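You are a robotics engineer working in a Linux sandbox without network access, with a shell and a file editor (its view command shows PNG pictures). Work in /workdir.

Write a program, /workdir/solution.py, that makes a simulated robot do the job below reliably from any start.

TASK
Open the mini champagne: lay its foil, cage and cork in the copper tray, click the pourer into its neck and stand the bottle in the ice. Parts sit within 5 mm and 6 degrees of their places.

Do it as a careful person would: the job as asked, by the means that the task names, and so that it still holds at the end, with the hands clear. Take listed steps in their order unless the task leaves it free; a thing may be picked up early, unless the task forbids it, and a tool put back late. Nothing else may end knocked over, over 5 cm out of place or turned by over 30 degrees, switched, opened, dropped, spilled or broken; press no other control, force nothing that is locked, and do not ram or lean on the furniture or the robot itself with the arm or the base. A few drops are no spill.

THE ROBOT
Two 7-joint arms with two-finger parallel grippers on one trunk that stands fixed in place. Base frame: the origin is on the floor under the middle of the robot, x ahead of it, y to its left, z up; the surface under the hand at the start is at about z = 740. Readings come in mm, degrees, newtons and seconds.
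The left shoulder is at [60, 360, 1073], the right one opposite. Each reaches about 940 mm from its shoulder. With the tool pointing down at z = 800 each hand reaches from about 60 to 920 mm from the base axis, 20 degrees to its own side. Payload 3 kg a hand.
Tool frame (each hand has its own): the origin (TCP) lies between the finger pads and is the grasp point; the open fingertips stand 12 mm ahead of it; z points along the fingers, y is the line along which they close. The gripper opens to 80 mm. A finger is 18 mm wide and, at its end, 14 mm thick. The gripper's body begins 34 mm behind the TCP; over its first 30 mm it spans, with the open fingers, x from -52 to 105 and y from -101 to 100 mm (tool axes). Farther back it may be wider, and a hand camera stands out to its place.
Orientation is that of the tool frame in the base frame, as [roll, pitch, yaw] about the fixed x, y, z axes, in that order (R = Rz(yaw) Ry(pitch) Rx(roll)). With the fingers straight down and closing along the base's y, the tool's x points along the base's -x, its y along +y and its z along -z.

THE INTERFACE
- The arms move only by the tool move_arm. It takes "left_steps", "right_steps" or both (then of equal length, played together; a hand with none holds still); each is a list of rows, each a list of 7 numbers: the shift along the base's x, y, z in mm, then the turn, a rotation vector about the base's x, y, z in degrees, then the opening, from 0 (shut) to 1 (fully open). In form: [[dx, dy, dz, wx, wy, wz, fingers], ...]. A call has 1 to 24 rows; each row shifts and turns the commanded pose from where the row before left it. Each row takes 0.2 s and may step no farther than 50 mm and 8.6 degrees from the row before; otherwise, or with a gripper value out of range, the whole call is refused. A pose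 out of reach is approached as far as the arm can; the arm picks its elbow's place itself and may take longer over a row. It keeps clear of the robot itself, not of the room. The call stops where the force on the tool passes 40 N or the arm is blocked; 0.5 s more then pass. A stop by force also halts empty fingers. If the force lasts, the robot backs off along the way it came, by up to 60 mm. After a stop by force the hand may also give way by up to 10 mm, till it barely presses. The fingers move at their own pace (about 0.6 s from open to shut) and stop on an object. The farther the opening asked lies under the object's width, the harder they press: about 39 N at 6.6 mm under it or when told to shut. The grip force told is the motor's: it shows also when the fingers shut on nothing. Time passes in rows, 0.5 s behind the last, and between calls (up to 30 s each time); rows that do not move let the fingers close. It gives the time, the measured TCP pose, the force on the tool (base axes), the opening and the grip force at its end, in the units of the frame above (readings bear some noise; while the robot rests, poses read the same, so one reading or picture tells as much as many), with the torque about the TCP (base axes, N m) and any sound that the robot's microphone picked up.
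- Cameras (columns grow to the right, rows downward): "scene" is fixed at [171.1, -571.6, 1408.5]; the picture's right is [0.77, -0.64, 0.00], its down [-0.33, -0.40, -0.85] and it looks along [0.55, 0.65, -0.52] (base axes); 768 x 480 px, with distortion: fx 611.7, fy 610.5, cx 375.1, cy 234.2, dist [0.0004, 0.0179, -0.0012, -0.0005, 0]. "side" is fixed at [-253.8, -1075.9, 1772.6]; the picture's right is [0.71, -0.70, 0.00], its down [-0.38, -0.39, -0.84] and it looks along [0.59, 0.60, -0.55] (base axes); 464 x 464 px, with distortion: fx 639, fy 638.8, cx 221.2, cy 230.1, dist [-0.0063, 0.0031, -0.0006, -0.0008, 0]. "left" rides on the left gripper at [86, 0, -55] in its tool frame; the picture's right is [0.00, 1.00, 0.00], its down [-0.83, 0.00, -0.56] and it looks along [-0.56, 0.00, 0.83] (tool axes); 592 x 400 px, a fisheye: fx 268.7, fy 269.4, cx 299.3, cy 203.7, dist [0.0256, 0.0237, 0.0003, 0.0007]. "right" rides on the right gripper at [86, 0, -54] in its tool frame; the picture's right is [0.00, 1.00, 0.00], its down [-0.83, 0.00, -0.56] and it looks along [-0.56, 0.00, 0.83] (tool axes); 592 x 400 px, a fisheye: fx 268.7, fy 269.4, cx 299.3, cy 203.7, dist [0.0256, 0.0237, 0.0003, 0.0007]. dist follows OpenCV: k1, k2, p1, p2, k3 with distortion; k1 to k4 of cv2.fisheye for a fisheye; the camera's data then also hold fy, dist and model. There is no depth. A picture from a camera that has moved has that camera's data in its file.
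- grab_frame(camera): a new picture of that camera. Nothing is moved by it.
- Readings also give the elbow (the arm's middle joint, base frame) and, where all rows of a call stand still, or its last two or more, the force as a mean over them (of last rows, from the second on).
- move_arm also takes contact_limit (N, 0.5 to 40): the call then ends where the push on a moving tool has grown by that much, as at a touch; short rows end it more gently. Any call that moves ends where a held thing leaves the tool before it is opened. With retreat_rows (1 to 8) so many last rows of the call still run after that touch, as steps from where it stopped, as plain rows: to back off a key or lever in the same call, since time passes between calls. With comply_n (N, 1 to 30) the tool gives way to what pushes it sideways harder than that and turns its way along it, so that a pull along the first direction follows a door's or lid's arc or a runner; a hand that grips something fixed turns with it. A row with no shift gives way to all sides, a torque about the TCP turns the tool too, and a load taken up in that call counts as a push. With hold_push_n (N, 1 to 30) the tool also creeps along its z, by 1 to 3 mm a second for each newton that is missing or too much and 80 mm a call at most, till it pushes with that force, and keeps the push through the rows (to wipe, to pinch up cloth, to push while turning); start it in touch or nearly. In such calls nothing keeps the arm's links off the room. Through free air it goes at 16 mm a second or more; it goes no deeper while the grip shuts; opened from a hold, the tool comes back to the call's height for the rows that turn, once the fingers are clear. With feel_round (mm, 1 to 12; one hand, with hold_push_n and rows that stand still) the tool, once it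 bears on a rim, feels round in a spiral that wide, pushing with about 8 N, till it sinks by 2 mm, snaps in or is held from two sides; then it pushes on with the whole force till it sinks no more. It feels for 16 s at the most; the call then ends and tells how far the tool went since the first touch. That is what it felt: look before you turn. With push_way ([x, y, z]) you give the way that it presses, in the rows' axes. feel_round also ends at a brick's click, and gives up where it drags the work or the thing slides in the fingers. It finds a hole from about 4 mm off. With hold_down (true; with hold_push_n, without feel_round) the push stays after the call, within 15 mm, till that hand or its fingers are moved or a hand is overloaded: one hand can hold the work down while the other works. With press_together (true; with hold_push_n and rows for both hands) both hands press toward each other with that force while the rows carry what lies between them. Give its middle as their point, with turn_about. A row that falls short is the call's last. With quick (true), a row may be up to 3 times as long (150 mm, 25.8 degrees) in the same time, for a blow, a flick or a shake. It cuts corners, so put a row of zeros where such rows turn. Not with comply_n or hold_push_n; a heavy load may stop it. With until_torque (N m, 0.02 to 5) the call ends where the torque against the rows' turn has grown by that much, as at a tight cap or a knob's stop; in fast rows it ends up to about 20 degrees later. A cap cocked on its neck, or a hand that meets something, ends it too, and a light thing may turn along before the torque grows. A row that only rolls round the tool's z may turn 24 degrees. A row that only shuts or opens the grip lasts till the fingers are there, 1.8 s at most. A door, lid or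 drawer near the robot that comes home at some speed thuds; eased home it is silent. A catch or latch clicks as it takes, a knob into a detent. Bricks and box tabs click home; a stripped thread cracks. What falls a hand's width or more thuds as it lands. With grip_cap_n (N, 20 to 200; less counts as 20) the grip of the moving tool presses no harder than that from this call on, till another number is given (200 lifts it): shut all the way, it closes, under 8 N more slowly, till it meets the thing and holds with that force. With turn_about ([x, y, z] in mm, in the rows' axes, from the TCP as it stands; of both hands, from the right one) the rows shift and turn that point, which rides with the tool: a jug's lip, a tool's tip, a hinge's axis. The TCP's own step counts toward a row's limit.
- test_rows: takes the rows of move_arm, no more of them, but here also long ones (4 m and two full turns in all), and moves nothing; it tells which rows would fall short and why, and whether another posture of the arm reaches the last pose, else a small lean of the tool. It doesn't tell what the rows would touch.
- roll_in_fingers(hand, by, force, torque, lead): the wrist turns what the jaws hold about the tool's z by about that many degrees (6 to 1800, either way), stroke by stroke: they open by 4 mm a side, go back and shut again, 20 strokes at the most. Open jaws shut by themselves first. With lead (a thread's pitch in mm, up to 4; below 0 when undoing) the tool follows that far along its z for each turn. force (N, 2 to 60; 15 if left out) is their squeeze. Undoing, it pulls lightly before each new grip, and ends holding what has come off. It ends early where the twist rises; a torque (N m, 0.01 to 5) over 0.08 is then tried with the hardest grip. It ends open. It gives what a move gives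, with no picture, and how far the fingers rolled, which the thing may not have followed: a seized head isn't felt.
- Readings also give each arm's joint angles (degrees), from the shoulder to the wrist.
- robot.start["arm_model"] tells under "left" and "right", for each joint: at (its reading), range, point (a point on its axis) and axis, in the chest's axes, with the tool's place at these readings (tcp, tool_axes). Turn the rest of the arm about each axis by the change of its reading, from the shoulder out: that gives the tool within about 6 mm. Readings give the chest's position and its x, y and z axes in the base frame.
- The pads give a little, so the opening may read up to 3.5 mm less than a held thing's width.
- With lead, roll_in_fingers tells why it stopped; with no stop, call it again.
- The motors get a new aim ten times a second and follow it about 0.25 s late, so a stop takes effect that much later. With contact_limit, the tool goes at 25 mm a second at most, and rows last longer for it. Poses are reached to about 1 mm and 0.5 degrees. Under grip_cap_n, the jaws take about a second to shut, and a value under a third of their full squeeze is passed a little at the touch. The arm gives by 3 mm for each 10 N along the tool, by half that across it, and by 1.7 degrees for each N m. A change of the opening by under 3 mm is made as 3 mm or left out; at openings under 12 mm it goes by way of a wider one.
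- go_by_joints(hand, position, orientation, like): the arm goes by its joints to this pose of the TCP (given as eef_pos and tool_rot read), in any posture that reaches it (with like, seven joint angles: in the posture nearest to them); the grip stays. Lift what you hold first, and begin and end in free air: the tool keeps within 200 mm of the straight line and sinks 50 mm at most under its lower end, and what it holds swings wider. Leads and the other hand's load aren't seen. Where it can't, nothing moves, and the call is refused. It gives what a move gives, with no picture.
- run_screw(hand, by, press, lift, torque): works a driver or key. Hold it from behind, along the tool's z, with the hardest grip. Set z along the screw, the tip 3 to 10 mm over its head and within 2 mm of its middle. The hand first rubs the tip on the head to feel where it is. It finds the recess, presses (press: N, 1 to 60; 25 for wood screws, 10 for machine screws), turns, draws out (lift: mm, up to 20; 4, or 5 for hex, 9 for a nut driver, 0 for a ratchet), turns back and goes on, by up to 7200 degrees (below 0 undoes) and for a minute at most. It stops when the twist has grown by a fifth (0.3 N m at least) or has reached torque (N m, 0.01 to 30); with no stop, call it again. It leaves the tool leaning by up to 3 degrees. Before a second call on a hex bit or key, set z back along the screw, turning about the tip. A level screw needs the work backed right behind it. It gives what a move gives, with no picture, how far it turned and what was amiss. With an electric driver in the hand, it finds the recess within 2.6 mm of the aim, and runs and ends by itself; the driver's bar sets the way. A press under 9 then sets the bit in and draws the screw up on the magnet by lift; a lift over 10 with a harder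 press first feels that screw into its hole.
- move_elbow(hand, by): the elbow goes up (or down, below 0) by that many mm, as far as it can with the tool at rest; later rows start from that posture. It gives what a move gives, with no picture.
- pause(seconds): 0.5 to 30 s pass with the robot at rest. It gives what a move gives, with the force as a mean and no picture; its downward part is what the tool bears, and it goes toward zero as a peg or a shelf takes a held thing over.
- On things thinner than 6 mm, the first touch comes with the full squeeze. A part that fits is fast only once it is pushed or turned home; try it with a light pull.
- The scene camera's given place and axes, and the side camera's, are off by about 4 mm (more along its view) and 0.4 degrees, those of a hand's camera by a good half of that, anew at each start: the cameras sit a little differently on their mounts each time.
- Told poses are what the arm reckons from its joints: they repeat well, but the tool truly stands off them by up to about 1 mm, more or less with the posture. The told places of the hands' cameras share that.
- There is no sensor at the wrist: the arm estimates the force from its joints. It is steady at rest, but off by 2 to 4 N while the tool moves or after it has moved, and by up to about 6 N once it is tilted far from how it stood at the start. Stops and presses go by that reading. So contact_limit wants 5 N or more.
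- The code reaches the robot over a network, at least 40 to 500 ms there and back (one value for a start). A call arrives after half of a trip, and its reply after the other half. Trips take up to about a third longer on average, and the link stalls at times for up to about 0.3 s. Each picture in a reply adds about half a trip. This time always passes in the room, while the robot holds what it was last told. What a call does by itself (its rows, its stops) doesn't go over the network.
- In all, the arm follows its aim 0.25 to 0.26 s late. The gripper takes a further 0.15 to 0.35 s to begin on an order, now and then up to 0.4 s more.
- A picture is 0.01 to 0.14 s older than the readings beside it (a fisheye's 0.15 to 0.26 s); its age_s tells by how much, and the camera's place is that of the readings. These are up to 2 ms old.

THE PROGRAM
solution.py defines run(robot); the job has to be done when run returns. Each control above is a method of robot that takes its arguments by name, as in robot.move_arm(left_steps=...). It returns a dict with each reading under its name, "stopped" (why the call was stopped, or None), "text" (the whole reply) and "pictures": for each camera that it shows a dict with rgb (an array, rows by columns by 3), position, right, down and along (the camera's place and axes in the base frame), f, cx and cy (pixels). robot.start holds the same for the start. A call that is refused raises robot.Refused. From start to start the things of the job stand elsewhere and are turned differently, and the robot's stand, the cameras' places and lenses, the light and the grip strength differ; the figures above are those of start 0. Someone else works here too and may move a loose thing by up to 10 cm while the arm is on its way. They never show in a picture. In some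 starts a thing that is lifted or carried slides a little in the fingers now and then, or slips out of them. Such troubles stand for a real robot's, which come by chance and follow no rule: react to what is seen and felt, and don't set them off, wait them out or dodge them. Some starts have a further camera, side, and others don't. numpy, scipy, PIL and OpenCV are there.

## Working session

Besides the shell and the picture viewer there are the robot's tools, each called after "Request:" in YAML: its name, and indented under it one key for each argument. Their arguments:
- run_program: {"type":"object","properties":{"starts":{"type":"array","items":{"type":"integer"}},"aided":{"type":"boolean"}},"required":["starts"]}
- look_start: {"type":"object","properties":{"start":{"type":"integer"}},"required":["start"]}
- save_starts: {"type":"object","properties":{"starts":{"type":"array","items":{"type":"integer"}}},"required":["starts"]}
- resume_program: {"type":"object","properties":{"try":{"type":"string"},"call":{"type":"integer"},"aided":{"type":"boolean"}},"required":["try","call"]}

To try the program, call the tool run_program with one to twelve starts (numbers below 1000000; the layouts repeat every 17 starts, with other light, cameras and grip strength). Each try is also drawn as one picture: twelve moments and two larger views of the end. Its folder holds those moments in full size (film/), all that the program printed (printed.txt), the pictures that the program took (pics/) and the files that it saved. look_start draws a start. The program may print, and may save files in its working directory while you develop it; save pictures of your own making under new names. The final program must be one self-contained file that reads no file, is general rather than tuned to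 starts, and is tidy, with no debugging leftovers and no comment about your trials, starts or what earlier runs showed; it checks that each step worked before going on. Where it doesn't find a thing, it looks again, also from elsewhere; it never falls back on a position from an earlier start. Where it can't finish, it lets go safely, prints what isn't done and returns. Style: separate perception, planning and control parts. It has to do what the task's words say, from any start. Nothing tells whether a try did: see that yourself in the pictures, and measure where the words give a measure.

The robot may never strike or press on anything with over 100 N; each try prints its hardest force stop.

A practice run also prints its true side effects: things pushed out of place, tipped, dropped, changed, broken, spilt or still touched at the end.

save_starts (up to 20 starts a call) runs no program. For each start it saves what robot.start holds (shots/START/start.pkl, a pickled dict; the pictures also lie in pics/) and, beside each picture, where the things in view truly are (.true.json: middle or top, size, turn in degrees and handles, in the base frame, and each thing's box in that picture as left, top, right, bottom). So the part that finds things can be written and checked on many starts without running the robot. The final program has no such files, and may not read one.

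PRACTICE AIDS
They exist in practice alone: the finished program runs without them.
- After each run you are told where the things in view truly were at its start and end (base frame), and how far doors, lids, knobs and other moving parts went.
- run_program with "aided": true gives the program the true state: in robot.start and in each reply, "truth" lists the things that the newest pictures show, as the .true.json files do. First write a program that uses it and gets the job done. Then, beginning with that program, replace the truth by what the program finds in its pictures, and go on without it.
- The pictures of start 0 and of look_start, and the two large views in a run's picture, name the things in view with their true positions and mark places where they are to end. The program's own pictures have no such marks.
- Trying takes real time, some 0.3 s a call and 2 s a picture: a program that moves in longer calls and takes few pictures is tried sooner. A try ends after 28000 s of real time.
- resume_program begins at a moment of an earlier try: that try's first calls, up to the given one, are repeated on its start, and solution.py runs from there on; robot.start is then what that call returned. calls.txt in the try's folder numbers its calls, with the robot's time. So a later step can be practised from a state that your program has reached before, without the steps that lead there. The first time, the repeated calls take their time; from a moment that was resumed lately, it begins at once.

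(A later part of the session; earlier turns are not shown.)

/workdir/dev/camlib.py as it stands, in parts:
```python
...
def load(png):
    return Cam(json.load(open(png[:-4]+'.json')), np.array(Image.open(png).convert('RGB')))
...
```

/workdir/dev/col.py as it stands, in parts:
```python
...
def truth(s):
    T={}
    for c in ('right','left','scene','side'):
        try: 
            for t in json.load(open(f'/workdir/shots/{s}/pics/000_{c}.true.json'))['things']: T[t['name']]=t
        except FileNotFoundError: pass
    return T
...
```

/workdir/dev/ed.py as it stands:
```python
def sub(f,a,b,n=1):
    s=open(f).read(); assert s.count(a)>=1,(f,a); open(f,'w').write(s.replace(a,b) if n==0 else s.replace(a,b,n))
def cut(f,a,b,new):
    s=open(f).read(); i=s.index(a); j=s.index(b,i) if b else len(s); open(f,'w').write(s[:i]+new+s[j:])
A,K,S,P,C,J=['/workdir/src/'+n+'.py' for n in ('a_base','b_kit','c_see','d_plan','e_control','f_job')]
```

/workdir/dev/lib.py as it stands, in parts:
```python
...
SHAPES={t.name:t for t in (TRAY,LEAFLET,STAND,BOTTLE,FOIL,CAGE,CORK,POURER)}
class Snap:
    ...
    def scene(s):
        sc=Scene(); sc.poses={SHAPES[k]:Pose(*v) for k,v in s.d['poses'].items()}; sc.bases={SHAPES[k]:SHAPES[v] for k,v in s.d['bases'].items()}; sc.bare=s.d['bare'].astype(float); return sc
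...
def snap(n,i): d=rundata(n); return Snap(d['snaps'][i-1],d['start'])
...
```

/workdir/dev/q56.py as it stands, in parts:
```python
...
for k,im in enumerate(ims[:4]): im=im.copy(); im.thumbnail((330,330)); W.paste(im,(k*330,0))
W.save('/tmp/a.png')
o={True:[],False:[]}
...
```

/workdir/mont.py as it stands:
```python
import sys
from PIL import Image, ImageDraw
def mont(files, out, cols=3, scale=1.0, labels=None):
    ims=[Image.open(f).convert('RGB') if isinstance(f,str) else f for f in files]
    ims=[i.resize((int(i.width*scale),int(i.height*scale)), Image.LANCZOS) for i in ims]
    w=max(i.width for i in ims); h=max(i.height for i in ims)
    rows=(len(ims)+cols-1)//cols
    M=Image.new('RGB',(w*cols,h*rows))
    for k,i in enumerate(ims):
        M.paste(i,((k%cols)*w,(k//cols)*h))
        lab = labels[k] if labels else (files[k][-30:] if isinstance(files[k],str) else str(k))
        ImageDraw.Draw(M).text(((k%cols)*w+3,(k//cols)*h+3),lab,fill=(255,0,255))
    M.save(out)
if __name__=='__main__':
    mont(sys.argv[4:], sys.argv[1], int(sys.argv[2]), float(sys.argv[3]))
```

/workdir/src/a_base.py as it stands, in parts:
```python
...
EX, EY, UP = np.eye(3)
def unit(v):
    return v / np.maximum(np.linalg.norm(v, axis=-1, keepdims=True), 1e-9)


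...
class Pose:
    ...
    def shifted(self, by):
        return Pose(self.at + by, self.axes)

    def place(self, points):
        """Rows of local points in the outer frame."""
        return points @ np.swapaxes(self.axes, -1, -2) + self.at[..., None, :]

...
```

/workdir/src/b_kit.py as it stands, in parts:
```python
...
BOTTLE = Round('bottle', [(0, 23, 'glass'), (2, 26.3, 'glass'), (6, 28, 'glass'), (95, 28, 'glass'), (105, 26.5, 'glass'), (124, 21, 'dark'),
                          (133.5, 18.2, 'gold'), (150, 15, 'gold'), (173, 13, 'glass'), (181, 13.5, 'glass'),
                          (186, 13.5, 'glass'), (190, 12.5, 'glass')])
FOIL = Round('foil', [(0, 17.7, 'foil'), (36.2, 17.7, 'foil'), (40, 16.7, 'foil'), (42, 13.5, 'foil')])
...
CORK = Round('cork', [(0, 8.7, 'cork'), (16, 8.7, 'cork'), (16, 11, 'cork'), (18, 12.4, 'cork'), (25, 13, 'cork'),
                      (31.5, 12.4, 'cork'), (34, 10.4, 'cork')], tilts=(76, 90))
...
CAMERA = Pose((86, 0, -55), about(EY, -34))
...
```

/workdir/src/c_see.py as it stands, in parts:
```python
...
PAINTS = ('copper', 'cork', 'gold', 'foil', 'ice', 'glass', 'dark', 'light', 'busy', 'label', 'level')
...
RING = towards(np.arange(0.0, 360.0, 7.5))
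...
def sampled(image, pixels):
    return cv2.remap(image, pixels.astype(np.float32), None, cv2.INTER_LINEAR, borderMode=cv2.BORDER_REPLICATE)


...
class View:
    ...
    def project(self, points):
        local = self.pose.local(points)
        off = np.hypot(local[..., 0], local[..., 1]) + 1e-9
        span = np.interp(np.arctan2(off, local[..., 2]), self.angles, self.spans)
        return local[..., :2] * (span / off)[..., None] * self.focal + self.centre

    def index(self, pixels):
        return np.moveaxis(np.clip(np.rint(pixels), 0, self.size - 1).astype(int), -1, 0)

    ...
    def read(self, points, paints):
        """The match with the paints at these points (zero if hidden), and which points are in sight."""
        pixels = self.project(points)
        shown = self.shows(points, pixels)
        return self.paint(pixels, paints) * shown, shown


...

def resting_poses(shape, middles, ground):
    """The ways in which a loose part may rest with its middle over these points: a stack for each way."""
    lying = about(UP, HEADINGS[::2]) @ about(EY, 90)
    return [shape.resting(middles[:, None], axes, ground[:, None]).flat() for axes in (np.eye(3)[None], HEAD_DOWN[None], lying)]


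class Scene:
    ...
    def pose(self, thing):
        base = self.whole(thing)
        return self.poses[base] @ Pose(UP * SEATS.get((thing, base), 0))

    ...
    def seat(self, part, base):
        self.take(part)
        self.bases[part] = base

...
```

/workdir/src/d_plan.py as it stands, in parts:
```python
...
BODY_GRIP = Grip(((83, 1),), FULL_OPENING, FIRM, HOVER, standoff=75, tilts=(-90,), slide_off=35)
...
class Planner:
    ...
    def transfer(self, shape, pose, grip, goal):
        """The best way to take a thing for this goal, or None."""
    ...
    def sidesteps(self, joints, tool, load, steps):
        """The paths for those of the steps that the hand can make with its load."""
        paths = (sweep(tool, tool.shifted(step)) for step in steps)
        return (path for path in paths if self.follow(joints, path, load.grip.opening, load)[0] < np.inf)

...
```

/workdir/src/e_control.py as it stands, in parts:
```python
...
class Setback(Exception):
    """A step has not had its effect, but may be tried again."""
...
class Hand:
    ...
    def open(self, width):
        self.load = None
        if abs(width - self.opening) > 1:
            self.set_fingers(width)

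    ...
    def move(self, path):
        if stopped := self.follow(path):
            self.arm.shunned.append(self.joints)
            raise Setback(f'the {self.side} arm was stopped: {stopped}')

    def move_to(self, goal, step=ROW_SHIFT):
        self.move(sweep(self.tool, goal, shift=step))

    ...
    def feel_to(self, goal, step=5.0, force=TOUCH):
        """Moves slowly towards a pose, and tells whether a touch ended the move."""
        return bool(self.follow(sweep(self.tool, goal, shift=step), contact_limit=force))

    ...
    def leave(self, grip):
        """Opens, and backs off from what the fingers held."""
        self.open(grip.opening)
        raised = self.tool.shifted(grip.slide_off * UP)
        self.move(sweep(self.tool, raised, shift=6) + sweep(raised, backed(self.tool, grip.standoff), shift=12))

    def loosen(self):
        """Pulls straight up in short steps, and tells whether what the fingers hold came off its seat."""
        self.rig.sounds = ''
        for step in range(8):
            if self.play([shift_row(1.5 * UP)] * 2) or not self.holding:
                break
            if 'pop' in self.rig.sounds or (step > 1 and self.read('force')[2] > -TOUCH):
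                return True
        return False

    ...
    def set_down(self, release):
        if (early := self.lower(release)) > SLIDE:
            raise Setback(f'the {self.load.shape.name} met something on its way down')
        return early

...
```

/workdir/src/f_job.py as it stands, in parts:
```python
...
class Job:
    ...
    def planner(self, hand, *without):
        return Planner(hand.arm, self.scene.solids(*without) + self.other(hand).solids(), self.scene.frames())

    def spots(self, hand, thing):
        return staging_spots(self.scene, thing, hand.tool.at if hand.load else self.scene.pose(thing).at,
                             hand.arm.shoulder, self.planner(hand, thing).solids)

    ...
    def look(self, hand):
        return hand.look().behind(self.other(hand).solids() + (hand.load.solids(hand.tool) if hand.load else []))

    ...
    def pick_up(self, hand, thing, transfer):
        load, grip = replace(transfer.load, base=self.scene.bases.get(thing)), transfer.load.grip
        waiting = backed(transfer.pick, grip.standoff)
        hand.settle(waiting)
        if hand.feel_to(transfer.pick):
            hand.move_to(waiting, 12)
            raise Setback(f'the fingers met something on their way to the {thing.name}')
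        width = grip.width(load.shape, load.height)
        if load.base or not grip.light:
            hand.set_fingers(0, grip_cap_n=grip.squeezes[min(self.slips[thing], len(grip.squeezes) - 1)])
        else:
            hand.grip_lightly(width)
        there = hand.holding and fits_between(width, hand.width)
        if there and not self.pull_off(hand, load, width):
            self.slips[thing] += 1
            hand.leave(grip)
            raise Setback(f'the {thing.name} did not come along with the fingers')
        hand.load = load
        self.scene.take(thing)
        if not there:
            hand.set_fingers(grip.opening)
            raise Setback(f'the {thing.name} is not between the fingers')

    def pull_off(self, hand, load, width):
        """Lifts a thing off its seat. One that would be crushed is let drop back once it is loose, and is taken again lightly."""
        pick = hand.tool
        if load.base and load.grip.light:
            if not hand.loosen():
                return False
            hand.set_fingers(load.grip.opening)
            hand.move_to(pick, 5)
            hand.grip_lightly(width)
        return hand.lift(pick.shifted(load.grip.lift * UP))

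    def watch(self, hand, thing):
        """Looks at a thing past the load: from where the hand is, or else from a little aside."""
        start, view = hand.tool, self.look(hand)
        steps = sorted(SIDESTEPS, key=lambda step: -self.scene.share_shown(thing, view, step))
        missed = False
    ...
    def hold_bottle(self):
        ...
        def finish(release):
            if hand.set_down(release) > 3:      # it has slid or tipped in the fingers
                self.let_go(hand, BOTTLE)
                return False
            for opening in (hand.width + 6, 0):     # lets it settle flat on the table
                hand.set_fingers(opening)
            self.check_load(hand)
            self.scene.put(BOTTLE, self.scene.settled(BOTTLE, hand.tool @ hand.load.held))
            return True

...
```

```bash
cd /workdir/dev; grep -l "confirm bottle True.*/[45] " ../runs/05[0578]*/log.txt; cat > /tmp/e.py <<'EOF'
from ed import *
sub(J,'''            if hand.set_down(release) > 3:      # it has slid or tipped in the fingers
''','''            if hand.set_down(release) > 3 or hand.load.height > BODY_GRIP.spots[0][0] + 5:      # it has slid in the fingers
''')
sub(J,'''            raise Setback(f'the {thing.name} is not between the fingers')
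''','''            raise Setback(f'the {thing.name} is not between the fingers')
        if thing is FOIL and load.base and self.rig.sounds.count('pop') > 1 and self.cage_is_gone(hand):
            hand.feel_to(transfer.pick.shifted(3 * UP), 3)
            hand.leave(grip)
            self.scene.seat(FOIL, BOTTLE)
            raise Setback('the cage came along inside the foil')

    def cage_is_gone(self, hand):
        """Looks past the lifted foil at the top of the bottle."""
        start = hand.tool
        aside = -40 * unit(start.axes @ CAMERA.at * (1, 1, 0))
        for path in self.planner(hand).sidesteps(hand.joints, start, hand.load, [aside]):
            hand.move(path)
        view = self.look(hand)
        hand.move_to(start)
        return cork_is_bare(self.scene.pose(CORK), view)
''')
sub(C,'''        self.rig.sounds = ''
        for step in range(8):''','''        pops = self.rig.sounds.count('pop')
        for step in range(8):''')
sub(C,"if 'pop' in self.rig.sounds or (step","if self.rig.sounds.count('pop') > pops or (step")
sub(S,'''def resting_poses(''','''def cork_is_bare(pose, view):
    """Whether the top of the seated cork shows, and not the cap of the cage."""
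    face = pose.place(np.concatenate([radius * RING[::4] for radius in (3, 6, 8)]) + CORK.length * UP)
    cork, gold = (view.read(face, PAINTS.index(paint))[0] for paint in ('cork', 'gold'))
    return np.mean(cork - gold) > 0.1


def resting_poses(''')
EOF
PYTHONPATH=. python /tmp/e.py; export OMP_NUM_THREADS=1 OPENBLAS_NUM_THREADS=1; cat > drops.py <<'EOF'
# the dropped-part samples of run 058: (run, part, index of the last of five pictures)
import re
SAMPLES=[]
for s in (136,137,138,139,142,144,146,147):
    for l in open(f'/workdir/runs/058_start{s}/printed.txt'):
        if l.startswith('SAMPLE'): SAMPLES.append(((58,s),SHAPES[l.split()[1]],int(l.split()[2])))
EOF
cat > q57.py <<'EOF'
exec(open('lib.py').read()); exec(open('drops.py').read())
def crop(s,c,r=42,n=130):
    v=s.view; c=np.array(c,float); px=v.project(c[None])[0]; d=np.linalg.norm(c-v.eye); h=r/d*v.focal[0]
    g=np.linspace(-h,h,n); M=np.dstack(np.meshgrid(g,g))+px
    return (np.clip(sampled(v.image,M),0,1)*255).astype(np.uint8)
ims=[]
for R,p,i in sorted(SAMPLES,key=lambda x:x[1].name):
    t=next(snap(R,k).truth[p.name] for k in (i-2,i-1,i) if p.name in snap(R,k).truth)
    im=np.hstack([crop(snap(R,k),t['centre']) for k in (i-2,i-1)]); cv2.putText(im,f"{R[1]} {p.name} {t.get('tilt')}",(2,12),0,.4,(255,255,255)); ims.append(im)
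ims+=[np.zeros_like(ims[0])]*(-len(ims)%5)
Image.fromarray(np.vstack([np.hstack(ims[k:k+5]) for k in range(0,len(ims),5)])).save('/tmp/a.png')
EOF
python q57.py
```

```text
../runs/058_start138/log.txt
```

View /tmp/a.png

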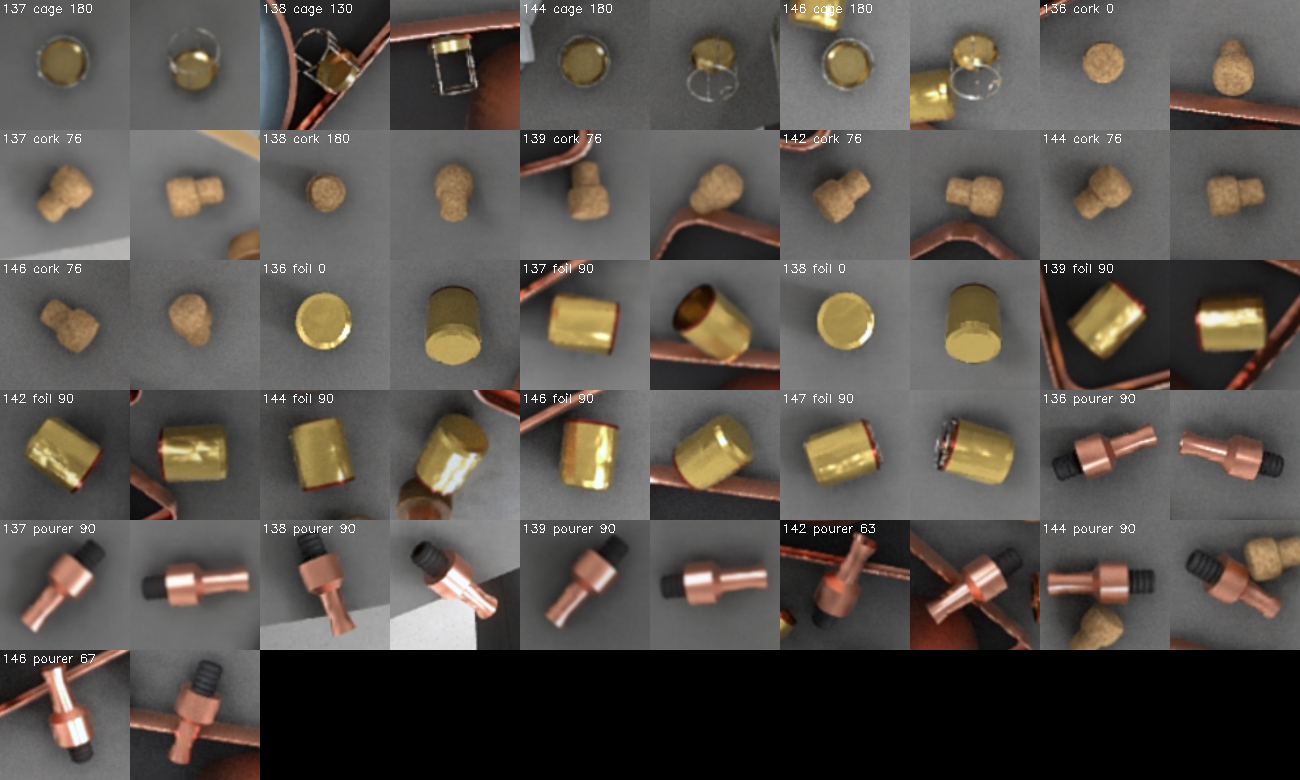

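```bash
cd /workdir; wc -l src/*; ls runs | tail -3; cat build.sh
```

```text
   126 src/a_base.py
   184 src/b_kit.py
   654 src/c_see.py
   722 src/d_plan.py
   215 src/e_control.py
   434 src/f_job.py
  2335 total
058_start146
058_start147
059_start147
#!/bin/bash
# build.sh [dev]: concatenates src/*.py (and the dev tail) into solution.py
cd /workdir; cat src/*.py > solution.py; [ "$1" = dev ] && cat dev/tail.py >> solution.py; [ -n "$2" ] && cat "$2" >> solution.py
python -c "import ast;ast.parse(open('solution.py').read())" && wc -l solution.py
```

```bash
cd /workdir; cat src/a_base.py src/b_kit.py
```

```text
"""Opens a mini champagne: foil, cage and cork go to their places in the tray, the pourer is
clicked into the neck, and the bottle is stood in the ice.

Lengths are in mm, angles in degrees, forces in newtons; places are in the robot's base frame.
"""
from collections import Counter
from contextlib import suppress
from copy import copy
from dataclasses import dataclass, replace
from functools import cache
from itertools import chain, islice, product

import cv2
import numpy as np
from scipy.ndimage import binary_closing, binary_fill_holes, distance_transform_edt, gaussian_filter1d
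from scipy.spatial.transform import Rotation

# ======================================================================================
# Geometry
# ======================================================================================

EX, EY, UP = np.eye(3)


def unit(v):
    return v / np.maximum(np.linalg.norm(v, axis=-1, keepdims=True), 1e-9)


def wrap(angle):
    return (angle + 180) % 360 - 180


def turn(vector):
    """Rotation matrices of rotation vectors."""
    vector = np.asarray(vector, float)
    flat = Rotation.from_rotvec(vector.reshape(-1, 3), degrees=True).as_matrix()
    return flat.reshape(vector.shape + (3,))


def turn_of(matrix):
    """Rotation vectors of rotation matrices."""
    return Rotation.from_matrix(matrix.reshape(-1, 3, 3)).as_rotvec(degrees=True).reshape(matrix.shape[:-1])


def about(axis, angle):
    return turn(np.multiply.outer(angle, axis))


def bearing(v):
    return np.degrees(np.arctan2(v[..., 1], v[..., 0]))


def towards(angle):
    return about(UP, angle)[..., 0]


def angle_between(a, b):
    return np.degrees(np.arccos(np.clip(np.sum(a * b, -1), -1, 1)))


def level_distance(a, b):
    return np.linalg.norm((np.asarray(a) - b)[..., :2], axis=-1)


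def lattice(*axes):
    """All combinations of the values given for each axis, one to a row."""
    return np.stack(np.meshgrid(*axes, indexing='ij'), -1).reshape(-1, len(axes)).astype(float)


class Pose:
    """A place with axes (the columns of `axes`), or a stack of them."""

    def __init__(self, at=(0, 0, 0), axes=np.eye(3)):
        at, axes = np.asarray(at, float), np.asarray(axes, float)
        stack = np.broadcast_shapes(at.shape[:-1], axes.shape[:-2])
        self.at = np.broadcast_to(at, stack + (3,))
        self.axes = np.broadcast_to(axes, stack + (3, 3))

    def __getitem__(self, index):
        return Pose(self.at[index], self.axes[index])

    def __len__(self):
        return len(self.at)

    def __matmul__(self, other):
        return Pose(self.at + (self.axes @ other.at[..., None])[..., 0], self.axes @ other.axes)

    def inverse(self):
        back = np.swapaxes(self.axes, -1, -2)
        return Pose(-(back @ self.at[..., None])[..., 0], back)

    def shifted(self, by):
        return Pose(self.at + by, self.axes)

    def place(self, points):
        """Rows of local points in the outer frame."""
        return points @ np.swapaxes(self.axes, -1, -2) + self.at[..., None, :]

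    def local(self, points):
        """Outer points in this (single) pose's frame."""
        return (points - self.at) @ self.axes

    def step_to(self, goal):
        """The shift and the rotation vector that lead to `goal`."""
        return goal.at - self.at, turn_of(goal.axes @ np.swapaxes(self.axes, -1, -2))

    def near(self, other, shift, angle):
        return all(np.linalg.norm(step) < limit for step, limit in zip(self.step_to(other), (shift, angle)))

    def flat(self):
        return Pose(self.at.reshape(-1, 3), self.axes.reshape(-1, 3, 3))

    @property
    def z(self):
        return self.axes[..., 2]

    @property
    def yaw(self):
        return bearing(self.axes[..., 0])


def join(poses):
    """One stack of all these poses and stacks."""
    stacks = [pose.flat() for pose in poses]
    return Pose(np.concatenate([s.at for s in stacks]), np.concatenate([s.axes for s in stacks]))

# ======================================================================================
# Shapes of the kit and of the hand
# ======================================================================================

TABLE = 740.0


class Solid:
    """A slab with rounded corners: a box, cylinder, ring or ball, as its measures say."""

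    def __init__(self, pose, half, corner=0.0, wall=0.0, pad=0.0):
        self.pose, self.half, self.corner, self.wall, self.pad = pose, np.asarray(half, float), corner, wall, pad

    def moved(self, pose):
        return Solid(pose @ self.pose, self.half, self.corner, self.wall, self.pad)

    def bounds(self):
        extent = np.abs(self.pose.axes) @ self.half + self.pad
        return self.pose.at - extent, self.pose.at + extent

    def distance(self, points):
        out = np.abs(self.pose.local(points)) - self.half
        x, y, z = out[..., 0] + self.corner, out[..., 1] + self.corner, out[..., 2]
        side = np.hypot(np.maximum(x, 0), np.maximum(y, 0)) + np.minimum(np.maximum(x, y), 0) - self.corner
        if self.wall:
            side = np.maximum(side, -side - self.wall)
        return np.hypot(np.maximum(side, 0), np.maximum(z, 0)) + np.minimum(np.maximum(side, z), 0) - self.pad

    def entry(self, eye, rays):
        """How far each ray from `eye` goes before it meets the solid's outer surface."""
        eye, rays, half = self.pose.local(eye), rays @ self.pose.axes + 1e-9, self.half + self.pad
        ends = np.stack([(-half - eye) / rays, (half - eye) / rays])
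        near, far = ends.min(0).max(-1), ends.max(0).min(-1)
        if self.corner + self.pad == half[0]:
            curved = np.array([1, 1, self.pad > 0])
            a, b = (rays * rays) @ curved, (rays * eye) @ curved
            root = np.sqrt(np.maximum(b * b - a * ((eye * eye) @ curved - half[0] ** 2), 0))
            near, far = np.maximum(near, (-b - root) / a), np.minimum(far, (-b + root) / a)
        return np.where((near < far) & (near > 0), near, np.inf)

    def skin(self, spacing):
        """Points on the surface of a box or cylinder."""
        points = lattice(*[np.linspace(-h, h, int(np.ceil(2 * h / spacing)) + 1) for h in self.half])
        points = points[np.any(np.abs(points) > self.half - 1e-6, axis=1)]
        if self.corner:
            points[:, :2] *= (self.corner / np.maximum(level_distance(points, 0), self.corner))[:, None]
        return self.pose.place(points)


def box(low, high):
    low, high = np.array(low, float), np.array(high, float)
    return Solid(Pose((low + high) / 2), (high - low) / 2)


def drum(radius, low, high, wall=0.0, x=0.0):
    return Solid(Pose((x, 0, (low + high) / 2)), (radius, radius, (high - low) / 2), radius, wall)


def ball(centre, radius):
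    return Solid(Pose(centre), (0, 0, 0), pad=radius)


class Round:
    """A turned shape. Its profile runs from the foot up: (height, radius, paint from there on).

    `tilts` are the angles of its axis off the vertical at which it can lie on its side.
    """

    def __init__(self, name, profile, tilts=(90,)):
        self.name, self.tilts = name, tilts
        self.heights, self.radii = np.array([row[:2] for row in profile], float).T
        self.paints = [row[2] for row in profile]
        self.length, self.radius = self.heights[-1], self.radii.max()
        bands = zip(self.heights, self.heights[1:], self.radii, self.radii[1:])
        self.solids = [drum(max(r0, r1), h0, h1) for h0, h1, r0, r1 in bands if h1 > h0]

    def radius_at(self, height):
        return np.interp(height, self.heights, self.radii)

    def middle(self, pose):
        return pose.at + pose.z * self.length / 2

    def rise(self, axis):
        """How high the foot's centre is when the shape rests with its axis along `axis`."""
        up = np.asarray(axis)[..., 2:]
        return np.max(self.radii * np.sqrt(np.maximum(1 - up * up, 0)) - self.heights * up, axis=-1)

    def resting(self, middle, axes, ground):
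        """The pose with these axes and its middle over `middle` that rests on the ground."""
        at = middle - axes[..., 2] * self.length / 2
        return Pose(at * (1, 1, 0) + np.multiply.outer(ground + self.rise(axes[..., 2]), UP), axes)


BOTTLE = Round('bottle', [(0, 23, 'glass'), (2, 26.3, 'glass'), (6, 28, 'glass'), (95, 28, 'glass'), (105, 26.5, 'glass'), (124, 21, 'dark'),
                          (133.5, 18.2, 'gold'), (150, 15, 'gold'), (173, 13, 'glass'), (181, 13.5, 'glass'),
                          (186, 13.5, 'glass'), (190, 12.5, 'glass')])
FOIL = Round('foil', [(0, 17.7, 'foil'), (36.2, 17.7, 'foil'), (40, 16.7, 'foil'), (42, 13.5, 'foil')])
CAGE = Round('cage', [(0, 15.5, None), (26, 14.8, 'gold'), (31.5, 14.8, 'gold'), (35, 11.8, 'gold')])
CORK = Round('cork', [(0, 8.7, 'cork'), (16, 8.7, 'cork'), (16, 11, 'cork'), (18, 12.4, 'cork'), (25, 13, 'cork'),
                      (31.5, 12.4, 'cork'), (34, 10.4, 'cork')], tilts=(76, 90))
POURER = Round('pourer', [(0, 8.2, 'dark'), (18, 8.2, 'dark'), (18, 13.5, 'copper'), (35, 13.5, 'copper'),
                          (40, 7.5, 'copper'), (57, 6.5, 'copper'), (68, 8, 'copper')])
STAND = Round('stand', [(0, 22, 'cork'), (21, 22, 'cork')])


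class Tray:
    """The tray with its ice bucket; x runs from the bucket to the flat part."""
    name = 'tray'
    half, corner, rim, floor = np.array([130.0, 75.0]), 21.0, 20.0, 4.0
    bucket_x, bucket_radius, bucket_top = -55.0, 62.5, 96.0
    ice, well_radius, well_floor = 88.0, 30.0, 16.0
    weight_centre, bearing_radius = np.array([-28.0, 0, 0]), 85.0
    solids = [Solid(Pose((0, 0, rim / 2)), (*half, rim / 2), corner, wall=8),
              Solid(Pose((0, 0, 0)), (*half, floor / 2), corner),
              drum(bucket_radius, 0, bucket_top, wall=bucket_radius - well_radius, x=bucket_x)]


class Leaflet:
    """The board with the instructions; it leans back, towards its +y, from its lower edge."""
    name = 'leaflet'
    half_width, slope = 210.0, about(EX, -30) @ UP
    solids = [Solid(Pose(153 * slope + 6 * EY, about(EX, -30)), (half_width, 8, 153)), box((-half_width, 0, 0), (half_width, 193, 12))]


TRAY, LEAFLET = Tray(), Leaflet()
PARTS = FOIL, CAGE, CORK
SMALL = (*PARTS, POURER)      # these may come to rest any way up
HEAD_DOWN = about(EX, 180)

# How high each part sits on its base, and where the leaflet puts each thing in the tray.
SEATS = {(FOIL, BOTTLE): 170, (CAGE, BOTTLE): 175, (CORK, BOTTLE): 174, (POURER, BOTTLE): 172, (POURER, STAND): 3}
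IN_TRAY = {FOIL: Pose((40, 35, TRAY.floor)), CAGE: Pose((95, 25, TRAY.floor)),
           CORK: Pose((65, -35, TRAY.floor + CORK.length), HEAD_DOWN),
           BOTTLE: Pose((TRAY.bucket_x, 0, TRAY.well_floor))}

LABEL_EDGES, LABEL_HEIGHTS = (-165, -15), (32, 44, 56, 68)     # bearings round the bottle, and heights on it


@cache
def dressed(base, parts):
    """The outer shape of a thing with these parts on it."""
    if not parts:
        return base
    layers = [(base, 0)] + [(part, SEATS[part, base]) for part in parts]
    bands = [(h0 + seat, h1 + seat, r0, r1, paint) for shape, seat in layers
             for h0, h1, r0, r1, paint in zip(shape.heights, shape.heights[1:], shape.radii, shape.radii[1:], shape.paints)
             if h1 > h0 and paint]
    levels, profile = np.unique([band[:2] for band in bands]), []
    for span in zip(levels, levels[1:]):
        radii, paint = max(((np.interp(span, band[:2], band[2:4]), band[4]) for band in bands if band[0] < np.mean(span) < band[1]),
                           key=lambda layer: layer[0].sum())
        if profile and abs(profile[-1][1] - radii[0]) < 0.01:
            profile.pop()
        elif profile and profile[-1][1] < radii[0]:
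            profile[-1] = (*profile[-1][:2], paint)
        profile += [(span[0], radii[0], paint), (span[1], radii[1], paint)]
    return Round(base.name, profile)


FULL_OPENING = 80.0
CAMERA = Pose((86, 0, -55), about(EY, -34))
HAND_BODY = [box((-17, -101, -52), (17, 101, -34)), box((-25, -101, -72), (25, 101, -52)),
             box((-32, -101, -110), (32, 101, -72)), box((-28, -95, -150), (28, 95, -110)),
             box((-52, -16, -81), (-25, 16, -45)), drum(44, -207, -108),
             Solid(Pose((91, 0, -67), CAMERA.axes), (14, 13, 14)),
             Solid(Pose((55, 0, -85), about(EY, -24)), (28, 5, 5))]


def fingers(width):
    return [box(*np.sort([(-9, side * (width / 2 + gap), z0), (9, side * (width / 2 + thick), z1)], axis=0))
            for side in (1, -1) for gap, thick, z0, z1 in ((0, 15, -12, 12), (6, 26, -34, -12))]


def hand_solids(tool, width):
    return [solid.moved(tool) for solid in HAND_BODY + fingers(width)]


def hand_frame(heading, tilt):
    """Tool axes that point down, tilted about the closing line towards `heading`.

    The camera is on the side away from `heading`: underneath for a positive tilt.
    """
    return about(UP, heading) @ about(EY, -np.asarray(tilt, float)) @ np.diag([-1.0, 1.0, -1.0])
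```

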